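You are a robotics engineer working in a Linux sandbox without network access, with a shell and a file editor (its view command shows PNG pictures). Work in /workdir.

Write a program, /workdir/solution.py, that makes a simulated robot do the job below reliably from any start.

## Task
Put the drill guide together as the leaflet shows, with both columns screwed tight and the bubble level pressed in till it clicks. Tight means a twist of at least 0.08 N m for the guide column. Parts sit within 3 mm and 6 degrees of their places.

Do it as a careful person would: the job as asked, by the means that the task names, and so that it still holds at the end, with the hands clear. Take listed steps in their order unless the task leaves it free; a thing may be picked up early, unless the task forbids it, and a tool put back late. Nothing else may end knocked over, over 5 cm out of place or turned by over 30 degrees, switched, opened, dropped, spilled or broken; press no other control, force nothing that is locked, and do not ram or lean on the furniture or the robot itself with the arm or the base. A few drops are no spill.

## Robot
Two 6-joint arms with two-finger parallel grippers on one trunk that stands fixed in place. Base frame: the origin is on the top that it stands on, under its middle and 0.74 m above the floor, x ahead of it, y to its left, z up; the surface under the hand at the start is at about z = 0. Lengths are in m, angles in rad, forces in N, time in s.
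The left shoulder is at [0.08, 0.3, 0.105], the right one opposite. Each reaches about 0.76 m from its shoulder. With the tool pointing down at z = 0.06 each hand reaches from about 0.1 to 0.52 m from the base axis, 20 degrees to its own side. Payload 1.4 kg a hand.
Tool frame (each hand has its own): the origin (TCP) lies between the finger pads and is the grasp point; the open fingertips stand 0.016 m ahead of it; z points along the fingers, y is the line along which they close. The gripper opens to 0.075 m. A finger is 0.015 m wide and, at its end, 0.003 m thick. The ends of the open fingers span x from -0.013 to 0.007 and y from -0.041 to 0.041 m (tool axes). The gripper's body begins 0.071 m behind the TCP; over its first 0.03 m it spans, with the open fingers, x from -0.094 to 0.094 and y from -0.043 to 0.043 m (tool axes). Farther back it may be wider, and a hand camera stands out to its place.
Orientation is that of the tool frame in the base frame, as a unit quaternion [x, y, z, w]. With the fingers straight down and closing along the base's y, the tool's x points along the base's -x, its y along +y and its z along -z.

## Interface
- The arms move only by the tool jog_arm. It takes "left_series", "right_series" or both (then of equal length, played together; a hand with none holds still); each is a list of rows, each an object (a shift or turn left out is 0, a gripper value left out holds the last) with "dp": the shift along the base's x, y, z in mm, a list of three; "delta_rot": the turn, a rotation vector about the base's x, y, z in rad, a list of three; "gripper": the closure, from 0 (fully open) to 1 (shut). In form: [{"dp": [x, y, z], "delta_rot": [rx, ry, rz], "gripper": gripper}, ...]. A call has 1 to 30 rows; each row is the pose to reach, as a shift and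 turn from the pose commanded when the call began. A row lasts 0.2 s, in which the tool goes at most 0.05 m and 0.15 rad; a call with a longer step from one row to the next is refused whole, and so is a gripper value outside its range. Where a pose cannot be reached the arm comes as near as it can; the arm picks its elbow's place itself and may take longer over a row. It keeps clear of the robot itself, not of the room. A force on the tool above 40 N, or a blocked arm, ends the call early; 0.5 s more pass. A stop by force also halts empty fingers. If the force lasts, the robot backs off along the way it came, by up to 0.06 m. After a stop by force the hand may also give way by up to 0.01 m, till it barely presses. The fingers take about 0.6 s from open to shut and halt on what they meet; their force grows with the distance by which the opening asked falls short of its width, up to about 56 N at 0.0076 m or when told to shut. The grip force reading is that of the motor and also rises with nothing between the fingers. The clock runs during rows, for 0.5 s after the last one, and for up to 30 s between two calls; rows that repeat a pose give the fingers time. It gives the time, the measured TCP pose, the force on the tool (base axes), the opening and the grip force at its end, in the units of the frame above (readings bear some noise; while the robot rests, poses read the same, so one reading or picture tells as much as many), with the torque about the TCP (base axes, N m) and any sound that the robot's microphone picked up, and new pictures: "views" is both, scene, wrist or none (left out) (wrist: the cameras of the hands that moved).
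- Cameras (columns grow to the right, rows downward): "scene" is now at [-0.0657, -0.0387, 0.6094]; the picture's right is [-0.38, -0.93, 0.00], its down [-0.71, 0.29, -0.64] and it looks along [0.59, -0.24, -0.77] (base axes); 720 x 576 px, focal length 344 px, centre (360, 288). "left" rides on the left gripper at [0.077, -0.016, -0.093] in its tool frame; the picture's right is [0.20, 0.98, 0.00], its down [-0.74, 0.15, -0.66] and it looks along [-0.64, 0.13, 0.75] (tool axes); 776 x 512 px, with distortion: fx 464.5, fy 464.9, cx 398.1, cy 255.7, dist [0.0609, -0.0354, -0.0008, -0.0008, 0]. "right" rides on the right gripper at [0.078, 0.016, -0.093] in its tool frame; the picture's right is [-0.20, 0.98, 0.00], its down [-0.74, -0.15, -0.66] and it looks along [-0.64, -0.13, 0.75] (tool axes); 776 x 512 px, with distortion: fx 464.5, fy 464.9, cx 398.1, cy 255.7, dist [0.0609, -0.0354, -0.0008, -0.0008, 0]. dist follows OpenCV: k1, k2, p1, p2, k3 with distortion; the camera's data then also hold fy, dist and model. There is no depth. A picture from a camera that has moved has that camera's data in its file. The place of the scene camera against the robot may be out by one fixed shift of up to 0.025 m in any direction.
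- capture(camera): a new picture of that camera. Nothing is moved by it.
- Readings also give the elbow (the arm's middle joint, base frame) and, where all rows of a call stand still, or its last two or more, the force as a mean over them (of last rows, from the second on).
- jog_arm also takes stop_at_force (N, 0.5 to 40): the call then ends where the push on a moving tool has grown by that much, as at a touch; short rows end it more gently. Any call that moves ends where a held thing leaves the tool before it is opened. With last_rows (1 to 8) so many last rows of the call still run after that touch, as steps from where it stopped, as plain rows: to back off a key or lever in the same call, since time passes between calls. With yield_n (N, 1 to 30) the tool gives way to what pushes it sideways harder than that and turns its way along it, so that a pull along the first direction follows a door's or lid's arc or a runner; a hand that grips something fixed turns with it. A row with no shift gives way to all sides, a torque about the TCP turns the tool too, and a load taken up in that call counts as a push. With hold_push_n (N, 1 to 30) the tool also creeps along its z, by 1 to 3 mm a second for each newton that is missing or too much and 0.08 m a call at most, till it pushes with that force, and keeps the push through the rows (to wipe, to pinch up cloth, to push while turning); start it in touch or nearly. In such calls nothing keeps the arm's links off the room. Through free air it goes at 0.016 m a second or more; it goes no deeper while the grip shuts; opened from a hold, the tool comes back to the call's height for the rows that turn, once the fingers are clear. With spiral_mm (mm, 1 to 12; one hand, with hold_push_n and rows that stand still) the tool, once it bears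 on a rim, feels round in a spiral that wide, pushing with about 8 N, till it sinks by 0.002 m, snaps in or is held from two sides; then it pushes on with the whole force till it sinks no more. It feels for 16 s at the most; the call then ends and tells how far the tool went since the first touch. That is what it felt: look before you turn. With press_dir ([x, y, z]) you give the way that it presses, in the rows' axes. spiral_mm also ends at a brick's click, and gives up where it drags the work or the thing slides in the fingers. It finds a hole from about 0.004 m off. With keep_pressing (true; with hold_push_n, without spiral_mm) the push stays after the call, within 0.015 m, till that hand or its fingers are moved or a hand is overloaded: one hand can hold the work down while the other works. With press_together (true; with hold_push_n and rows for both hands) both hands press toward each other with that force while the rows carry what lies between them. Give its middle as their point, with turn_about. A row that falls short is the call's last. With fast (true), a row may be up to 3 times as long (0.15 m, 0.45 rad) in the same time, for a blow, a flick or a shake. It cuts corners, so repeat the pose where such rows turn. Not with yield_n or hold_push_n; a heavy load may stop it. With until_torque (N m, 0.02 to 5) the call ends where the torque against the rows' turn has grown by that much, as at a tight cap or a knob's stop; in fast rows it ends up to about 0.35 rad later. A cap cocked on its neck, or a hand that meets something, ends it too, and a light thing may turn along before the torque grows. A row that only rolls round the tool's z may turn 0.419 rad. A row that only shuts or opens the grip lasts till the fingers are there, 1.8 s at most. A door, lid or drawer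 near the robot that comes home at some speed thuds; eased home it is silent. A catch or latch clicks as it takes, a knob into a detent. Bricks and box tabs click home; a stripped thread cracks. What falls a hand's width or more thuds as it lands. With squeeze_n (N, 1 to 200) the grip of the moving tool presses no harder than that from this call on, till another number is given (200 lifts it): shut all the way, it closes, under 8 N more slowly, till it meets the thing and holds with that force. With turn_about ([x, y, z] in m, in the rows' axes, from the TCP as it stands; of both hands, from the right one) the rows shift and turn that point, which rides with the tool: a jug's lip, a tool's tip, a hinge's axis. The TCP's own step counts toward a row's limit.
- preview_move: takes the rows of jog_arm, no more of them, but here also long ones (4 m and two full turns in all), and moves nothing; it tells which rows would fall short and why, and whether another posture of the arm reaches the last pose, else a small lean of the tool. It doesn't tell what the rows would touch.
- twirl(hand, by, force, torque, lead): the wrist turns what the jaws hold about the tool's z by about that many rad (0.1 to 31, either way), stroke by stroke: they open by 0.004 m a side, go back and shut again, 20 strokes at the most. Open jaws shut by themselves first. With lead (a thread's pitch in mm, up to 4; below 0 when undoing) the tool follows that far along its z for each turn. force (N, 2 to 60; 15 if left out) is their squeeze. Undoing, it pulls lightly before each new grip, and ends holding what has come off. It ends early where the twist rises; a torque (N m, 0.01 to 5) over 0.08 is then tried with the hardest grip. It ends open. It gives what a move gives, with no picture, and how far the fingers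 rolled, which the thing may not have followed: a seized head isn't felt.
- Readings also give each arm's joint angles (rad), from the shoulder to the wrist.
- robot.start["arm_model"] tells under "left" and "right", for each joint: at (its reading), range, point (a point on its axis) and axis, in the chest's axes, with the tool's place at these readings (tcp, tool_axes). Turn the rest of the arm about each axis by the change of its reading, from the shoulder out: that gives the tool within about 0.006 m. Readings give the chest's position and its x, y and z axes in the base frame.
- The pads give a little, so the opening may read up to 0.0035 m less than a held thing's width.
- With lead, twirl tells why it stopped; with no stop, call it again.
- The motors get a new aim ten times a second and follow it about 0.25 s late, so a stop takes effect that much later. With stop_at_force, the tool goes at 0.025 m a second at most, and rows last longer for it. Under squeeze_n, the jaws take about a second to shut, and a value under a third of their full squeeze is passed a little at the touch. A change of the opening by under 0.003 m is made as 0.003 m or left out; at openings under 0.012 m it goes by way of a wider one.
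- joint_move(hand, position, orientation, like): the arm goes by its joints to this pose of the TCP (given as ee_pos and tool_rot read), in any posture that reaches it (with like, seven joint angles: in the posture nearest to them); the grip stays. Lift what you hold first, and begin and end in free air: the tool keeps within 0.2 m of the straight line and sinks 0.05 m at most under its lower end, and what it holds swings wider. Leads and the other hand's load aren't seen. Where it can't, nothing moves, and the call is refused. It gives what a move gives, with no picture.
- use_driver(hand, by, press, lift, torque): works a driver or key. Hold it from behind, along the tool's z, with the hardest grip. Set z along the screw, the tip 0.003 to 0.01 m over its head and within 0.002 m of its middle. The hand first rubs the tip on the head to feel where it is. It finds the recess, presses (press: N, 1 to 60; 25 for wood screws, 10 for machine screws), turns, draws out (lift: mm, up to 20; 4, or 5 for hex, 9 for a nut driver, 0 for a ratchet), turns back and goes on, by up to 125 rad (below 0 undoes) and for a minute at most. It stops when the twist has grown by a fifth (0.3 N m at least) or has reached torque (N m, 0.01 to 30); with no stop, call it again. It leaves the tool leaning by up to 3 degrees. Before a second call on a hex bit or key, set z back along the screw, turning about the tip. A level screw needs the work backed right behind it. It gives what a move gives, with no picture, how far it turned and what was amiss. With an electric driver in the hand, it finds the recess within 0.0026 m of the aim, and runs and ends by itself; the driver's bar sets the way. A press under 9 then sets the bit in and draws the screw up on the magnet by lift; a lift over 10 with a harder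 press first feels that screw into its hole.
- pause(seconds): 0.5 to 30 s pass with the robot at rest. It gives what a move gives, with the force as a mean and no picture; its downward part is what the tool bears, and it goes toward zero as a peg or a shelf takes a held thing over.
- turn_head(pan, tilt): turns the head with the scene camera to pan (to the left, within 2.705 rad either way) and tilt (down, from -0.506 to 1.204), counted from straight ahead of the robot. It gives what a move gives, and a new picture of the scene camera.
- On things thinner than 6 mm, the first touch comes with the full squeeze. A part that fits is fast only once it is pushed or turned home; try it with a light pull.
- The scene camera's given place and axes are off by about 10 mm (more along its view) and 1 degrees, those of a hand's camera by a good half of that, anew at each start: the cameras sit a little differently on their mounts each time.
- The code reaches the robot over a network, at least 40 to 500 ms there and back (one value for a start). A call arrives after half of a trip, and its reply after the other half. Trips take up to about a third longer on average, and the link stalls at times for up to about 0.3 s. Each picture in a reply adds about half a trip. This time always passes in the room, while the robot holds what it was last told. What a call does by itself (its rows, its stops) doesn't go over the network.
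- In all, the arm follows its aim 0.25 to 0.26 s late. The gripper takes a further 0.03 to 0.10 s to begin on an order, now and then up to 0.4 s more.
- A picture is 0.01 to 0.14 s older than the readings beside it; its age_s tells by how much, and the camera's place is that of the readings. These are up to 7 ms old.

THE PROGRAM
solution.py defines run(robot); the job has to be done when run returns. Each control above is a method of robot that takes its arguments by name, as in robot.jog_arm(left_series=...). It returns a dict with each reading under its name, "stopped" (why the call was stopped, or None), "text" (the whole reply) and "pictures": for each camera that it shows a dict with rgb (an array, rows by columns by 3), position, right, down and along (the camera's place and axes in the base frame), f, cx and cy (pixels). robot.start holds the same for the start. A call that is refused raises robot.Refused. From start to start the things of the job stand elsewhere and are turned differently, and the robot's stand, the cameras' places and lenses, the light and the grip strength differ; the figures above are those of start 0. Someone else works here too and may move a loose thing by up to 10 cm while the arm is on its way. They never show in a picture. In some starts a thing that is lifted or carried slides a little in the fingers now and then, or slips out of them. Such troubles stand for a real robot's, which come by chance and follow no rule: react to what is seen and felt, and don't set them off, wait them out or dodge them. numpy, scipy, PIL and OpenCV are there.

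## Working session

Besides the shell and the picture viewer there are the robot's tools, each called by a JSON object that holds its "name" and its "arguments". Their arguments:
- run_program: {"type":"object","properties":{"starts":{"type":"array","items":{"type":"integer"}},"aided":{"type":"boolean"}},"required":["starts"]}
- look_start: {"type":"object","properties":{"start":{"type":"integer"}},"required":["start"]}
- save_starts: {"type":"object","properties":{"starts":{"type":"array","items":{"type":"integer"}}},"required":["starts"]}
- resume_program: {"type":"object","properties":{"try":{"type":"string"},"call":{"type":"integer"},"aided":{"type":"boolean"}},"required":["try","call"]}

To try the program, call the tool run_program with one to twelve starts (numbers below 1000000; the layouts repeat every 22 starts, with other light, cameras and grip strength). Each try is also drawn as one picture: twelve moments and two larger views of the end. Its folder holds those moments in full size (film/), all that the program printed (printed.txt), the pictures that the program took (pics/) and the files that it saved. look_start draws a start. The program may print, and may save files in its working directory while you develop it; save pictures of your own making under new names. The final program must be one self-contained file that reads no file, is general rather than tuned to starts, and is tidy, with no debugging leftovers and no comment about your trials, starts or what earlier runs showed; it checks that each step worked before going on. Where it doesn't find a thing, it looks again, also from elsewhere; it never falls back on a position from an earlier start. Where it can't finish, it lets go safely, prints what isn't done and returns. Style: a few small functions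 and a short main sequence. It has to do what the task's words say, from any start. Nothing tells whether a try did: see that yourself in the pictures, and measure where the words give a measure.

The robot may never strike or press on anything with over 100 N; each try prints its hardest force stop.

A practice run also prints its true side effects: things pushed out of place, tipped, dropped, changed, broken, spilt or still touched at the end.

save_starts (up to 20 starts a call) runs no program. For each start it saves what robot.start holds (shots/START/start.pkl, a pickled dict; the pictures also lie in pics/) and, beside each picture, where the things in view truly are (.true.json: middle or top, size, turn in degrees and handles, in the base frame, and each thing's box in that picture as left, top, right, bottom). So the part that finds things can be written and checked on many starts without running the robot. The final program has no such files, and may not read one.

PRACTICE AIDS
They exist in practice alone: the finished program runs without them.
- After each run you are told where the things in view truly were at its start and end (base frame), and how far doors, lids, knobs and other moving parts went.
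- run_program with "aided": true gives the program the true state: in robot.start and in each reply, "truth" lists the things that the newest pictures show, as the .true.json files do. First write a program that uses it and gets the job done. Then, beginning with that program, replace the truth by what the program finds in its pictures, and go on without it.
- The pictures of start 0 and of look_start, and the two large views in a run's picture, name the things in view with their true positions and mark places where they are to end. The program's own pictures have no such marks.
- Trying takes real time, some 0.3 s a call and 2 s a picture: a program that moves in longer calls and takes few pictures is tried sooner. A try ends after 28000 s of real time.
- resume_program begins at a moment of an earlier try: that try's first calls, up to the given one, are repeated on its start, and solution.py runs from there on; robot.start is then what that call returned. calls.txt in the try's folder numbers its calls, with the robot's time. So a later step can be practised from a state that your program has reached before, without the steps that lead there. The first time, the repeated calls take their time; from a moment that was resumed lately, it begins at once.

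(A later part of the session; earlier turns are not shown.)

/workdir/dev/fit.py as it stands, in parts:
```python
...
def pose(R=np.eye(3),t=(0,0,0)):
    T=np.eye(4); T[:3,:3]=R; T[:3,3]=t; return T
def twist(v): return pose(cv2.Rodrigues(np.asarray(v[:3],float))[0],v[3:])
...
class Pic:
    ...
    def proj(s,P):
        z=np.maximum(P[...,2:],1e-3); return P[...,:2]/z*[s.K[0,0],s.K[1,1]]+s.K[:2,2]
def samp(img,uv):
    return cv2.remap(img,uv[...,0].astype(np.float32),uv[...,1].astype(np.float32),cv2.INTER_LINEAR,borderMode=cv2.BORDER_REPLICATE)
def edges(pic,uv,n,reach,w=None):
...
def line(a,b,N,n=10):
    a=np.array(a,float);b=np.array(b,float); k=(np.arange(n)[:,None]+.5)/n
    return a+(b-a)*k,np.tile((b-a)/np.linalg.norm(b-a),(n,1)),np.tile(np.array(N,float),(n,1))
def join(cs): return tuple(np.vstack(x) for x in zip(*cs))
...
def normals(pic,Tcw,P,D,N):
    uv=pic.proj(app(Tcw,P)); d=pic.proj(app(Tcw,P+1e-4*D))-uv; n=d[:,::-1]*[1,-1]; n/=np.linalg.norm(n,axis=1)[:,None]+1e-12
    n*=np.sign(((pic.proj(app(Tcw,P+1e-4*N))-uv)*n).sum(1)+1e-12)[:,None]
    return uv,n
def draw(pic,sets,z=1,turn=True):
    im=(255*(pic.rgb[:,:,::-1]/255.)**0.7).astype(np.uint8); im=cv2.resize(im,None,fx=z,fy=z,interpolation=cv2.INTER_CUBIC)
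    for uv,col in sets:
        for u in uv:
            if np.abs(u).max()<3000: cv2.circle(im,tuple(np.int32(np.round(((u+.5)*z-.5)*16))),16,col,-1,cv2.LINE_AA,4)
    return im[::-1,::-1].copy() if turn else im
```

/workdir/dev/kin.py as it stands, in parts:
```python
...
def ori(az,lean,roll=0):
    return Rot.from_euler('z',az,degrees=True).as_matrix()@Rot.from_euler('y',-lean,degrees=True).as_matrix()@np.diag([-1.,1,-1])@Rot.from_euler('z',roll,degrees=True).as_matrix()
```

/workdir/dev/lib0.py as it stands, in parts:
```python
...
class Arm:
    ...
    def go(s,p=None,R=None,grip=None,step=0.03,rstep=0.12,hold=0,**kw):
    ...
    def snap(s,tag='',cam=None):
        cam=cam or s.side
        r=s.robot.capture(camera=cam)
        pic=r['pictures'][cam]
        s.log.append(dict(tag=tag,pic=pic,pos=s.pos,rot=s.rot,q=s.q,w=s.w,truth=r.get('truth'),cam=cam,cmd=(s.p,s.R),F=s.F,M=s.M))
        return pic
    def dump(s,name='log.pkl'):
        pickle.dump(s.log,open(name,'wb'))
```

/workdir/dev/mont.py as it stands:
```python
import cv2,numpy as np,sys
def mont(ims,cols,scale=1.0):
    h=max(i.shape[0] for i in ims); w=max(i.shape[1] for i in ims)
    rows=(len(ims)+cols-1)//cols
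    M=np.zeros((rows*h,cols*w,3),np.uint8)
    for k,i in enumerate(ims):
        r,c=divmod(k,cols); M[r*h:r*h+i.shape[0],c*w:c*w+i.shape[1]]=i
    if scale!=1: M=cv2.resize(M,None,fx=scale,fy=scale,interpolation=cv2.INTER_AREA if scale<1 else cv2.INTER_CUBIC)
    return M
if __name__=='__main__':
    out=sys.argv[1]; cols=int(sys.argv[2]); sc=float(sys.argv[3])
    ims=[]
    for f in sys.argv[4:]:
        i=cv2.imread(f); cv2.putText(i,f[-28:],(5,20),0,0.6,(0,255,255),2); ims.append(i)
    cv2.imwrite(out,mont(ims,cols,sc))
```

View /workdir/dev/m1.png

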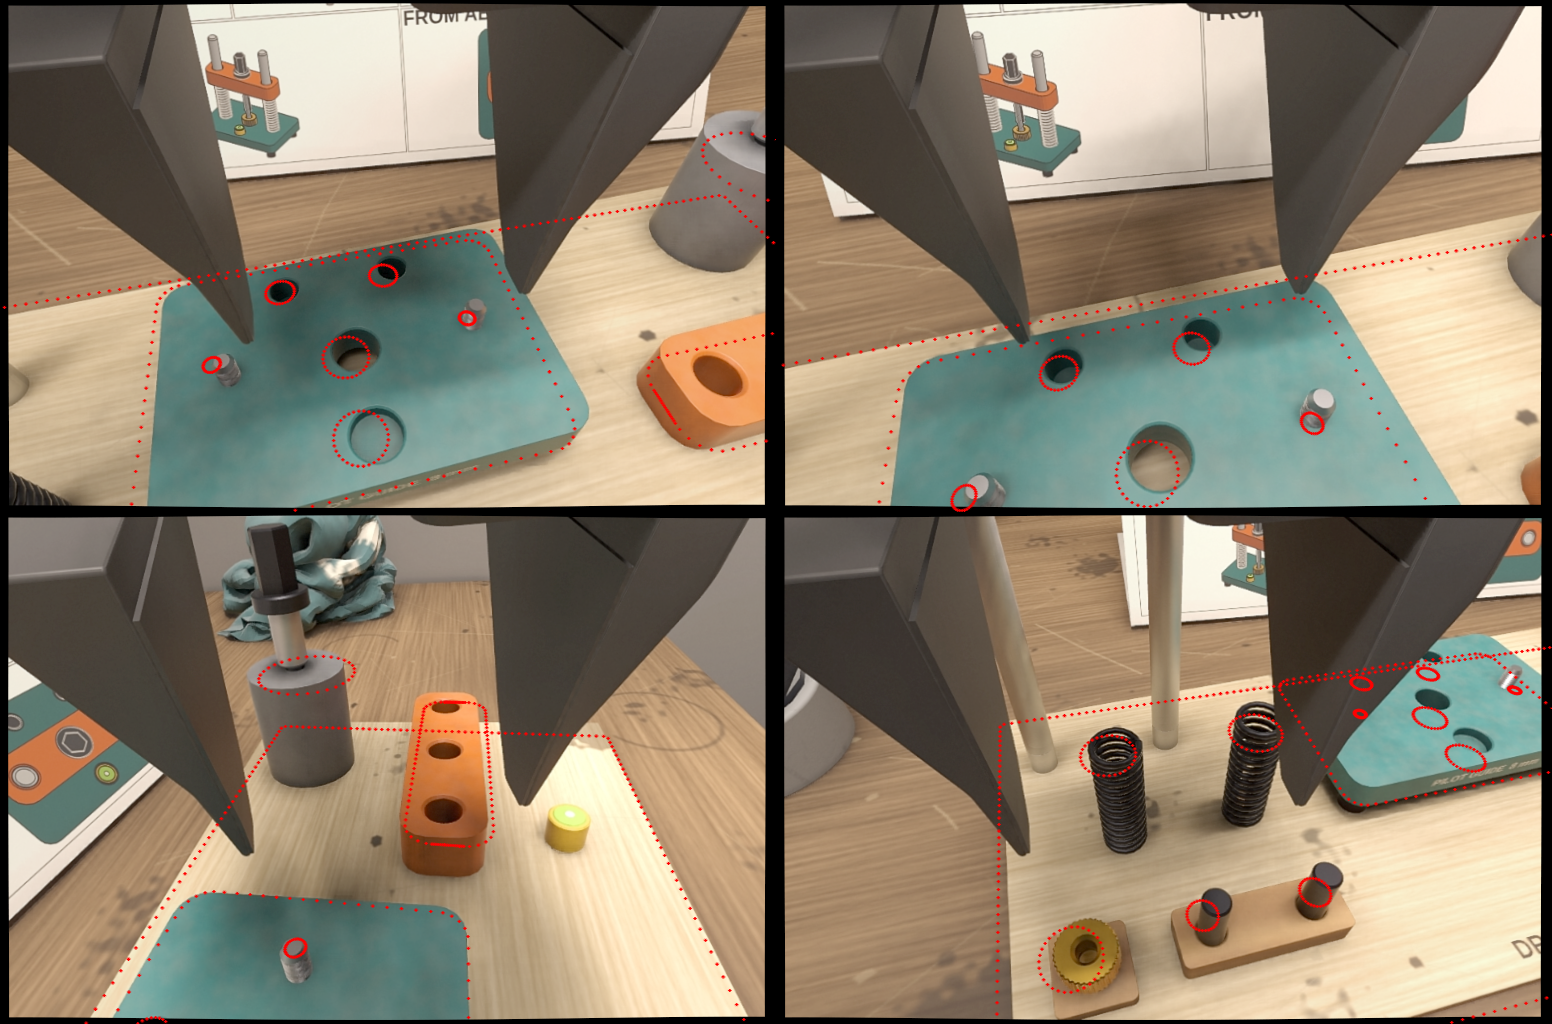

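```bash
cd /workdir; cat > dev/e3.py <<'E'
def run(robot):
    a=Arm(robot)
    a.go([0.40,-0.22,0.13],ori(60,10),hold=2)
    a.go([0.42,-0.12,0.13],ori(80,20),hold=2)
    for g in [0,0.3,0.6,0.85]:
        a.go(grip=g,hold=4); a.snap('fing')
    a.go([0.42,-0.20,0.07],ori(90,0),hold=2)
    for g in [0.85,0.6,0.3,0]:
        a.go(grip=g,hold=4); a.snap('fing')
    P=[([0.41,-0.12,0.11],90,0),([0.40,-0.09,0.09],120,0),([0.41,-0.14,0.085],90,10),([0.41,-0.12,0.11],90,0),([0.42,-0.13,0.11],60,20),([0.47,-0.13,0.10],20,15),([0.50,-0.15,0.12],30,25),([0.41,-0.12,0.11],90,0),
       ([0.33,-0.17,0.12],90,0),([0.26,-0.18,0.12],70,0),([0.26,-0.14,0.20],70,20),([0.33,-0.13,0.22],50,25),([0.38,-0.14,0.16],50,15),([0.41,-0.12,0.11],90,0)]
    for p,az,lean in P:
        r=a.go(p,ori(az,lean),hold=2); a.snap()
    a.dump()
E
cat dev/kin.py dev/lib0.py dev/e3.py > solution.py
```

```text
(no output)
```

{"name": "run_program", "arguments": {"starts": [2,3,6,15,39]}}

```text
start 2: the program ran to its end; ended at 51 s after 47 calls; force stops 0; side effects: none; picture: runs/005_start2/film.png
truly, at the start (base frame, m): drill guide base middle [0.405, -0.112, 0.033], turned 0.0 degrees; return spring middle [0.217, -0.14, 0.047], turned 0.0 degrees; return spring middle [0.282, -0.14, 0.047], turned 0.0 degrees; guide carriage middle [0.585, -0.153, 0.024], turned 0.0 degrees; guide column middle [0.254, -0.077, 0.087], turned 0.0 degrees; drill guide leaflet middle [0.505, 0.168, 0.133], turned 18.0 degrees; drill guide parts board middle [0.405, -0.142, 0.013], turned 0.0 degrees; bit stand middle [0.604, -0.073, 0.043], turned 0.0 degrees; pack bottom shell middle [0.466, 0.121, -0.183], turned 0.0 degrees; battery parts board middle [0.466, 0.091, -0.188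], turned 0.0 degrees; contact carrier middle [0.631, 0.186, -0.176], turned 0.0 degrees
truly, at the end (base frame, m): drill guide base middle [0.405, -0.112, 0.033], turned 0.0 degrees; return spring middle [0.217, -0.14, 0.047], turned 0.0 degrees; return spring middle [0.282, -0.14, 0.047], turned 0.0 degrees; guide carriage middle [0.585, -0.153, 0.024], turned 0.0 degrees; drill spindle middle [0.604, -0.073, 0.079], turned 0.0 degrees; guide column middle [0.254, -0.077, 0.087], turned 0.0 degrees; drill guide parts board middle [0.405, -0.142, 0.013], turned 0.0 degrees; drill guide leaflet middle [0.505, 0.168, 0.133], turned 18.0 degrees; bit stand middle [0.604, -0.073, 0.043], turned 0.0 degrees; battery parts board middle [0.466, 0.091, -0.188], turned 0.0 degrees; pack bottom shell middle [0.466, 0.121, -0.183], turned 0.0 degrees; circuit board middle [0.631, 0.006, -0.173], turned 0.0 degrees; contact carrier middle [0.631, 0.186, -0.176], turned 0.0 degrees

start 3: the program ran to its end; ended at 60 s after 47 calls; force stops 0; side effects: none; picture: runs/005_start3/film.png
truly, at the start (base frame, m): drill guide base middle [0.409, -0.118, 0.033], turned 0.0 degrees; guide bushing middle [0.195, -0.212, 0.026], turned 0.0 degrees; fence pin middle [0.247, -0.211, 0.033], turned 0.0 degrees; fence pin middle [0.293, -0.211, 0.033], turned 0.0 degrees; return spring middle [0.221, -0.147, 0.047], turned 0.0 degrees; return spring middle [0.286, -0.147, 0.047], turned 0.0 degrees; guide carriage middle [0.589, -0.159, 0.024], turned 0.0 degrees; drill spindle middle [0.609, -0.079, 0.079], turned 0.0 degrees; bubble level middle [0.55, -0.216, 0.02], turned 0.0 degrees; guide column middle [0.184, -0.085, 0.087], turned 0.0 degrees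; guide column middle [0.259, -0.084, 0.087], turned 0.0 degrees; drill guide leaflet middle [0.425, 0.13, 0.133], turned 16.0 degrees; drill guide parts board middle [0.409, -0.148, 0.013], turned 0.0 degrees; bit stand middle [0.609, -0.079, 0.043], turned 0.0 degrees
truly, at the end (base frame, m): drill guide base middle [0.409, -0.118, 0.033], turned 0.0 degrees; guide bushing middle [0.195, -0.212, 0.026], turned 0.0 degrees; fence pin middle [0.247, -0.211, 0.033], turned 0.0 degrees; fence pin middle [0.293, -0.211, 0.033], turned 0.0 degrees; return spring middle [0.221, -0.147, 0.047], turned 0.0 degrees; return spring middle [0.286, -0.147, 0.047], turned 0.0 degrees; guide carriage middle [0.589, -0.159, 0.024], turned 0.0 degrees; drill spindle middle [0.609, -0.079, 0.079], turned 0.0 degrees; bubble level middle [0.55, -0.216, 0.02], turned 0.0 degrees; guide column middle [0.184, -0.085, 0.087], turned 0.0 degrees; guide column middle [0.259, -0.084, 0.087], turned 0.0 degrees; drill guide parts board middle [0.409, -0.148, 0.013], turned 0.0 degrees; drill guide leaflet middle [0.425, 0.13, 0.133], turned 16.0 degrees; bit stand middle [0.609, -0.079, 0.043], turned 0.0 degrees

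start 6: the program ran to its end; ended at 53 s after 47 calls; force stops 0; side effects: none; picture: runs/005_start6/film.png
truly, at the start (base frame, m): drill guide base middle [0.406, -0.114, 0.033], turned 0.0 degrees; guide bushing middle [0.191, -0.206, 0.026], turned 0.0 degrees; fence pin middle [0.243, -0.206, 0.033], turned 0.0 degrees; fence pin middle [0.289, -0.206, 0.033], turned 0.0 degrees; return spring middle [0.218, -0.142, 0.047], turned 0.0 degrees; return spring middle [0.283, -0.142, 0.047], turned 0.0 degrees; guide carriage middle [0.586, -0.156, 0.024], turned 0.0 degrees; drill spindle middle [0.606, -0.075, 0.079], turned 0.0 degrees; bubble level middle [0.546, -0.212, 0.02], turned 0.0 degrees; guide column middle [0.181, -0.079, 0.087], turned 0.0 degrees; guide column middle [0.256, -0.079, 0.087], turned 0.0 degrees; drill guide parts board middle [0.406, -0.144, 0.013], turned 0.0 degrees; drill guide leaflet middle [0.475, 0.163, 0.133], turned -5.0 degrees; bit stand middle [0.606, -0.076, 0.043], turned 0.0 degrees
truly, at the end (base frame, m): drill guide base middle [0.406, -0.114, 0.033], turned 0.0 degrees; guide bushing middle [0.191, -0.206, 0.026], turned 0.0 degrees; fence pin middle [0.243, -0.206, 0.033], turned 0.0 degrees; fence pin middle [0.289, -0.206, 0.033], turned 0.0 degrees; return spring middle [0.218, -0.142, 0.047], turned 0.0 degrees; return spring middle [0.283, -0.142, 0.047], turned 0.0 degrees; guide carriage middle [0.586, -0.156, 0.024], turned 0.0 degrees; bubble level middle [0.546, -0.212, 0.02], turned 0.0 degrees; guide column middle [0.181, -0.079, 0.087], turned 0.0 degrees; guide column middle [0.256, -0.079, 0.087], turned 0.0 degrees; drill guide parts board middle [0.406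, -0.144, 0.013], turned 0.0 degrees; bit stand middle [0.606, -0.076, 0.043], turned 0.0 degrees; drill guide leaflet middle [0.475, 0.163, 0.133], turned -5.0 degrees

start 15: the program ran to its end; ended at 54 s after 47 calls; force stops 0; side effects: none; picture: runs/005_start15/film.png
truly, at the start (base frame, m): drill guide base middle [0.403, -0.115, 0.033], turned 0.0 degrees; guide bushing middle [0.187, -0.206, 0.026], turned 0.0 degrees; fence pin middle [0.239, -0.206, 0.033], turned 0.0 degrees; fence pin middle [0.285, -0.206, 0.033], turned 0.0 degrees; return spring middle [0.215, -0.142, 0.047], turned 0.0 degrees; return spring middle [0.28, -0.142, 0.047], turned 0.0 degrees; guide carriage middle [0.582, -0.158, 0.024], turned 0.0 degrees; drill spindle middle [0.603, -0.077, 0.079], turned 0.0 degrees; bubble level middle [0.542, -0.213, 0.02], turned 0.0 degrees; guide column middle [0.178, -0.079, 0.087], turned 0.0 degrees; guide column middle [0.253, -0.079, 0.087], turned 0.0 degrees; drill guide leaflet middle [0.423, 0.176, 0.133], turned -3.0 degrees; drill guide parts board middle [0.403, -0.145, 0.013], turned 0.0 degrees; bit stand middle [0.603, -0.078, 0.043], turned 0.0 degrees
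truly, at the end (base frame, m): drill guide base middle [0.403, -0.115, 0.033], turned 0.0 degrees; guide bushing middle [0.187, -0.206, 0.026], turned 0.0 degrees; fence pin middle [0.239, -0.206, 0.033], turned 0.0 degrees; fence pin middle [0.285, -0.206, 0.033], turned 0.0 degrees; return spring middle [0.215, -0.142, 0.047], turned 0.0 degrees; return spring middle [0.28, -0.142, 0.047], turned 0.0 degrees; guide carriage middle [0.582, -0.158, 0.024], turned 0.0 degrees; drill spindle middle [0.603, -0.077, 0.079], turned 0.0 degrees; bubble level middle [0.542, -0.213, 0.02], turned 0.0 degrees; guide column middle [0.178, -0.079, 0.087], turned 0.0 degrees; guide column middle [0.253, -0.079, 0.087], turned 0.0 degrees; drill guide parts board middle [0.403, -0.145, 0.013], turned 0.0 degrees; drill guide leaflet middle [0.423, 0.176, 0.133], turned -3.0 degrees; bit stand middle [0.603, -0.078, 0.043], turned 0.0 degrees

start 39: the program ran to its end; ended at 57 s after 47 calls; force stops 0; side effects: none; picture: runs/005_start39/film.png
truly, at the start (base frame, m): drill guide base middle [0.4, -0.105, 0.033], turned 0.0 degrees; guide bushing middle [0.185, -0.197, 0.026], turned 0.0 degrees; fence pin middle [0.237, -0.197, 0.033], turned 0.0 degrees; fence pin middle [0.283, -0.197, 0.033], turned 0.0 degrees; return spring middle [0.212, -0.133, 0.047], turned 0.0 degrees; return spring middle [0.277, -0.133, 0.047], turned 0.0 degrees; guide carriage middle [0.58, -0.147, 0.024], turned 0.0 degrees; drill spindle middle [0.6, -0.066, 0.079], turned 0.0 degrees; bubble level middle [0.54, -0.203, 0.02], turned 0.0 degrees; guide column middle [0.175, -0.07, 0.087], turned 0.0 degrees; guide column middle [0.25, -0.07, 0.087],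 turned 0.0 degrees; drill guide leaflet middle [0.479, 0.143, 0.133], turned -7.0 degrees; drill guide parts board middle [0.4, -0.135, 0.013], turned 0.0 degrees; bit stand middle [0.6, -0.067, 0.043], turned 0.0 degrees
truly, at the end (base frame, m): drill guide base middle [0.4, -0.105, 0.033], turned 0.0 degrees; guide bushing middle [0.185, -0.197, 0.026], turned 0.0 degrees; fence pin middle [0.237, -0.197, 0.033], turned 0.0 degrees; fence pin middle [0.283, -0.197, 0.033], turned 0.0 degrees; return spring middle [0.212, -0.133, 0.047], turned 0.0 degrees; return spring middle [0.277, -0.133, 0.047], turned 0.0 degrees; guide carriage middle [0.58, -0.147, 0.024], turned 0.0 degrees; drill spindle middle [0.6, -0.066, 0.079], turned 0.0 degrees; bubble level middle [0.54, -0.203, 0.02], turned 0.0 degrees; guide column middle [0.175, -0.07, 0.087], turned 0.0 degrees; guide column middle [0.25, -0.07, 0.087], turned 0.0 degrees; drill guide parts board middle [0.4, -0.135, 0.013], turned 0.0 degrees; drill guide leaflet middle [0.479, 0.143, 0.133], turned -7.0 degrees; bit stand middle [0.6, -0.067, 0.043], turned 0.0 degrees
```

```bash
cd /workdir; cat > dev/fing.py <<'E'
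from fit import *
from mont import mont
from scipy.optimize import least_squares
MOUNT=pose(Rot.from_matrix(np.array([[-0.202,0.979,0],[-0.739,-0.153,-0.656],[-0.643,-0.133,0.754]]).T).as_matrix(),(0.0772,0.016,-0.094))
data=[]  # run index, pic, w
runs=['004_start17']+[f'005_start{s}' for s in (2,3,6,15,39)]
for r,n in enumerate(runs):
    L=pickle.load(open(f'/workdir/runs/{n}/log.pkl','rb'))
    for l in (L[:5]+L[8:9]+L[14:15] if r==0 else L[:8]): data.append((r,Pic(l['pic']),l['w']))
for s in range(24):
    d=pickle.load(open(f'/workdir/shots/{s}/start.pkl','rb')); data.append((len(runs)+s,Pic(d['pictures']['right']),d['right_width']))
NR=len(runs)+24
p0=data[0][1]
def lift(u,v,y):
    u,v=775-u,511-v; d=MOUNT[:3,:3]@np.linalg.solve(p0.K,[u,v,1]); return MOUNT[:3,3]+d*(y-MOUNT[1,3])/d[1]
if __name__=='__main__':
    ims=[]
    for i in [0,4]:
        p=data[i][1]; im=draw(p,[],2)
        for x in range(0,776,50): cv2.line(im,(2*x,0),(2*x,1024),(0,255,0),1); cv2.putText(im,str(x),(2*x,800),0,.5,(0,0,255),2)
        for x in range(0,400,50): cv2.line(im,(0,2*x),(1552,2*x),(0,255,0),1); cv2.putText(im,str(x),(0,2*x),0,.5,(0,0,255),2)
        ims.append(im[:810])
    cv2.imwrite('/workdir/dev/m1.png',mont(ims,1))
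E
cd dev; python3 fing.py
```

```text
(no output)
```

View /workdir/dev/m1.png

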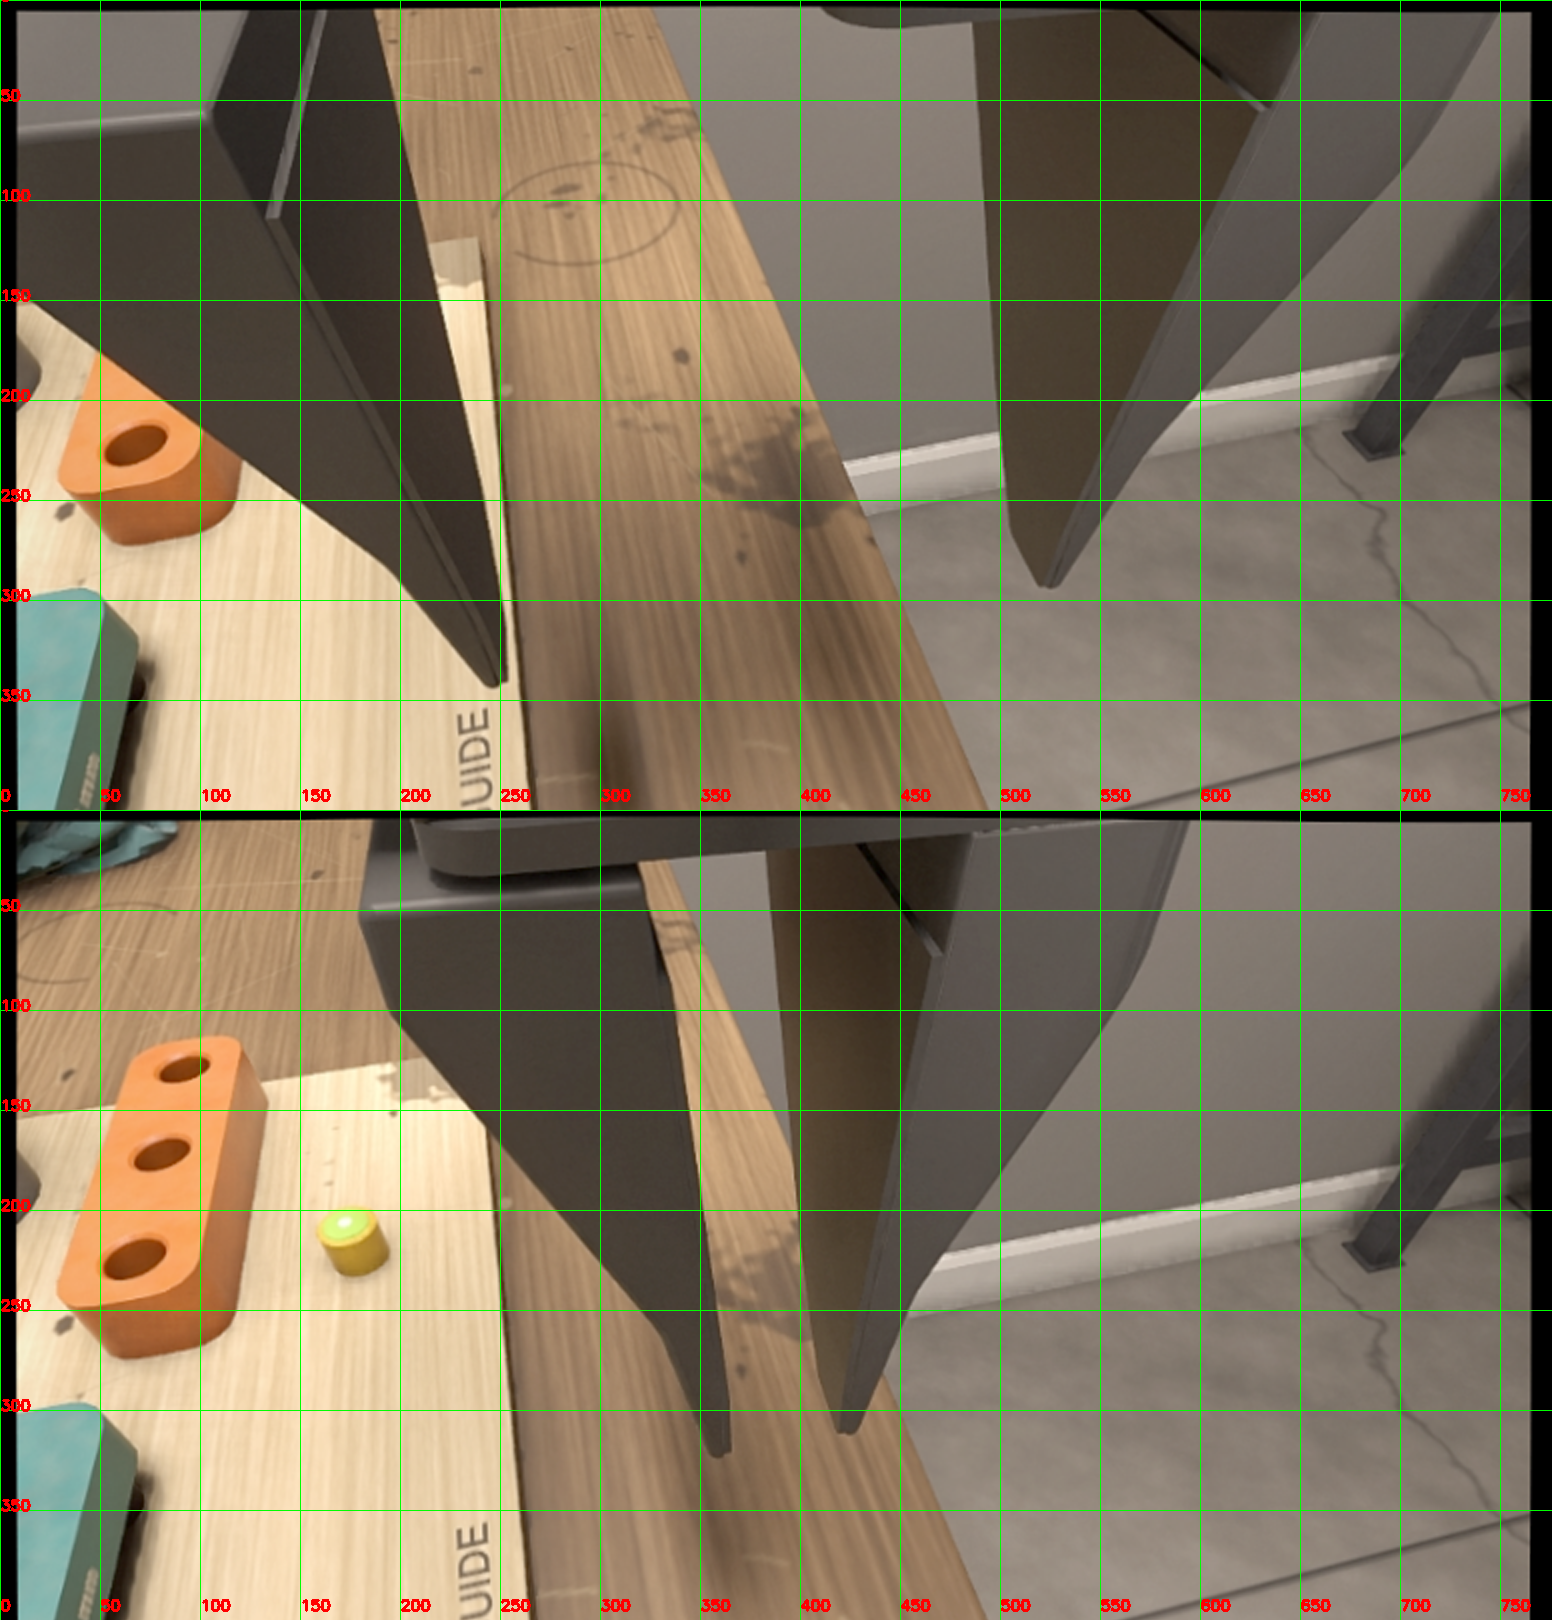

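```bash
cd /workdir/dev; cat > fing2.py <<'E'
from fing import *
obs=[(0,1,None,(195,102)),(1,1,(194,284),(331,260)),(2,1,(243,343),(355,322)),(3,1,(253,340),(365,320)),(4,1,(253,308),(364,288)),(6,1,(137,108),(333,85)),
 (0,-1,(712,72),(563,93)),(1,-1,(578,219),(458,241)),(2,-1,(529,292),(428,311)),(3,-1,(520,293),(418,311)),(4,-1,(505,266),(409,283)),(6,-1,(632,55),(468,73)),(5,-1,(486,12),(383,22)),(5,1,(187,5),None)]
V0=np.array([[0.01,.025,-.045],[0,.005,-.005],[0,.003,.016],[0,0,.016],[-.012,0,.014],[-.03,0,-.04],[.015,0,-.04]])
def place(V,s,w): return (V+[0,w/2,0])*[1,s,1]
def res(x):
    V=x[:21].reshape(7,3); T=inv(MOUNT@twist(x[21:])); r=[]
    for k,s,a,b in obs:
        for uv,w in((a,.075),(b,.015)):
            if uv: r+=list((p0.proj(app(T,place(V,s,w)[k]))-[775-uv[0],511-uv[1]])*(0.2 if k==5 else 1))
    return np.r_[r,x[21:24]/0.01,x[24:]/0.004,(V[3,2]-.016)/1e-3,V[3,1]/3e-4,V[5,1]/2e-3]
x=least_squares(res,np.r_[V0.ravel(),np.zeros(6)]).x
V=x[:21].reshape(7,3); print(np.round(V*1000,1),np.round(x[21:]*1000,1),np.round(res(x),1))
def outline(V,w,eye):
    cs=[];ids=[]
    for s in(1,-1):
        Q=place(V,s,w); c=Q.mean(0)
        segs=[(0,1,14),(1,2,6),(2,3,2)]
        if s*eye[1]<w/2-0.004: segs+=[(3,4,4),(4,5,16)]
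        elif s*eye[1]>w/2+0.004: segs+=[(3,6,12)]
        for a,b,n in segs:
            d=Q[b]-Q[a]; N=np.cross(d,Q[a]-eye); N*=np.sign(N@(Q[a]-c))/np.linalg.norm(N)
            cs.append(line(Q[a]+d*.08,Q[b]-d*.08,N,n))
    return join(cs)
def match(p,w,V,m,reach):
    T=MOUNT@twist(m); c=outline(V,w,T[:3,3]); uv,n=normals(p,inv(T),*c)
    off,st=edges(p,uv,n,reach,np.tile([.58,.58,.58],(len(uv),1)))
    ok=(samp(p.ok,uv[None])[0]>0)&(uv[:,1]<470)&(uv[:,0]>5)&(uv[:,0]<770)&(st>0.05)
    return T[:3,3].copy(),uv+n*off[:,None],n,ok*np.minimum(st/.2,1)
def r1(p,w,V,m,M):
    eye,tg,n,wt=M; return ((p.proj(app(inv(MOUNT@twist(m)),outline(V,w,eye)[0]))-tg)*n).sum(1)*wt
ms=np.zeros((NR,6)); SD=np.r_[[.01]*3,[.004]*3]
def fitm(r,reaches):
    for reach in reaches:
        D=[(p,w,match(p,w,V,ms[r],reach)) for k,p,w in data if k==r]
        ms[r]=least_squares(lambda m:np.r_[np.concatenate([r1(p,w,V,m,M) for p,w,M in D])/max(.5,reach/6),m/SD],ms[r],loss='cauchy',x_scale=SD,max_nfev=8).x
    return np.concatenate([r1(p,w,V,ms[r],M)[M[3]>0] for p,w,M in D])
for r in range(NR): fitm(r,[30,30,20,12,6,4])
for it in range(4):
    Ms=[match(p,w,V,ms[k],3) for k,p,w in data]
    def f(x):
        V=x[:21].reshape(7,3); m=x[21:].reshape(-1,6)
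        return np.r_[np.concatenate([r1(p,w,V,m[k],M) for (k,p,w),M in zip(data,Ms)])/.5,(m/SD).ravel(),(V-Vs).ravel()/.003]
    Vs=V.copy(); x=np.r_[V.ravel(),ms.ravel()]
    for _ in range(3):
        r=f(x); Jm=np.zeros((len(r),len(x))); own=np.r_[np.concatenate([[k]*len(M[3]) for (k,p,w),M in zip(data,Ms)]),np.repeat(np.arange(NR),6),[-1]*21]
        for j in range(21): d=np.zeros(len(x)); d[j]=1e-6; Jm[:,j]=(f(x+d)-r)/1e-6
        for j in range(6):
            d=np.zeros(len(x)); d[21+j::6]=1e-6; g=(f(x+d)-r)/1e-6
            for k in range(NR): Jm[own==k,21+6*k+j]=g[own==k]
        W=1/(1+r**2); W[-21-6*NR:]=1
        x-=np.linalg.solve(Jm.T@(Jm*W[:,None]),Jm.T@(r*W))
    V=x[:21].reshape(7,3); ms=x[21:].reshape(-1,6).copy()
    e=[np.median(np.abs(fitm(r,[10,4,3]))) for r in range(NR)]
print(np.round(V*1000,2)); print(np.round(e,2)); print(np.round(ms[:10]*1000,1)); print('mean',np.round(ms.mean(0)*1000,2),'sd',np.round(ms.std(0)*1000,2))
pickle.dump((V,ms),open('fing.pkl','wb'))
ims=[draw(p,[(p.proj(app(inv(MOUNT@twist(ms[k])),outline(V,w,MOUNT[:3,3])[0])),(0,0,255))]) for k,p,w in [data[i] for i in(7,9,10,20)]]
cv2.imwrite('m1.png',mont(ims,2))
E
time python3 fing2.py
```

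```text
[[  2.4  26.8 -45.2]
 [  9.9   7.  -11.9]
 [  9.4   2.4  15.7]
 [  9.1  -0.2  15.8]
 [  0.5  -1.3  13.6]
 [-53.9   2.4 -38.2]
 [  7.8   3.9 -51.6]] [ -0.1  -0.7 -12.4   2.2  -2.9   2.7] [ -3.9 -14.7   2.5   4.5  -0.8   0.5   1.9   2.   -0.4  -0.4   1.6   1.7
   0.3   0.   -0.1   1.9   1.2  -1.3   0.1   4.   -0.3  -0.9   4.6   5.
  -5.6  12.4  -0.1  -5.3   0.6  -0.6  -0.4  -2.3   1.4   0.1  -0.2  -1.8
   0.9  -0.5  -1.9  -1.3   2.6   0.3   0.   -3.2  -0.9  -0.3  -0.3   1.9
  -0.1   2.4  -1.7  -3.7  -0.   -0.1  -1.2   0.6  -0.7   0.7  -0.2  -0.8
   1.2]
[[  6.08  23.88 -51.45]
 [  6.12   7.48 -12.35]
 [  5.89   2.7   15.58]
 [  4.91   0.12  15.48]
 [ -7.63  -0.4   13.06]
 [-57.58   2.68 -43.12]
 [  4.65   2.73 -50.87]]
[0.11 0.12 0.16 0.13 0.15 0.15 0.12 0.09 0.09 0.08 0.1  0.07 0.08 0.06
 0.11 0.08 0.09 0.07 0.08 0.1  0.07 0.1  0.06 0.1  0.09 0.25 0.1  0.09
 0.08 0.08]
[[ -4.7  -0.9   3.6   2.9   0.2   2. ]
 [  3.7   3.8  -8.1   3.3   5.6   4.7]
 [  5.4  -2.8 -12.5  -2.4  -0.    3.3]
 [  6.   -0.3   3.8  -4.7   0.5  13.4]
 [ -6.9  10.7  -0.6  -3.8   2.2 -10. ]
 [  3.6   9.3  -4.8   0.8  -4.7   1.4]
 [ -6.7  -1.5  -4.2  -0.3   3.8  11.1]
 [ -1.7  -5.1  -1.    0.4   2.   -5.7]
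 [  4.6   1.2  -8.1   3.6   5.7   4.8]
 [  5.   -3.5 -12.7  -2.3  -0.    3.2]]
mean [ 0.06  1.39 -1.08  0.15 -0.02 -0.  ] sd [5.53 5.34 6.44 2.75 3.19 7.64]
real	0m43.065s
user	0m44.135s
sys	0m0.776s
```

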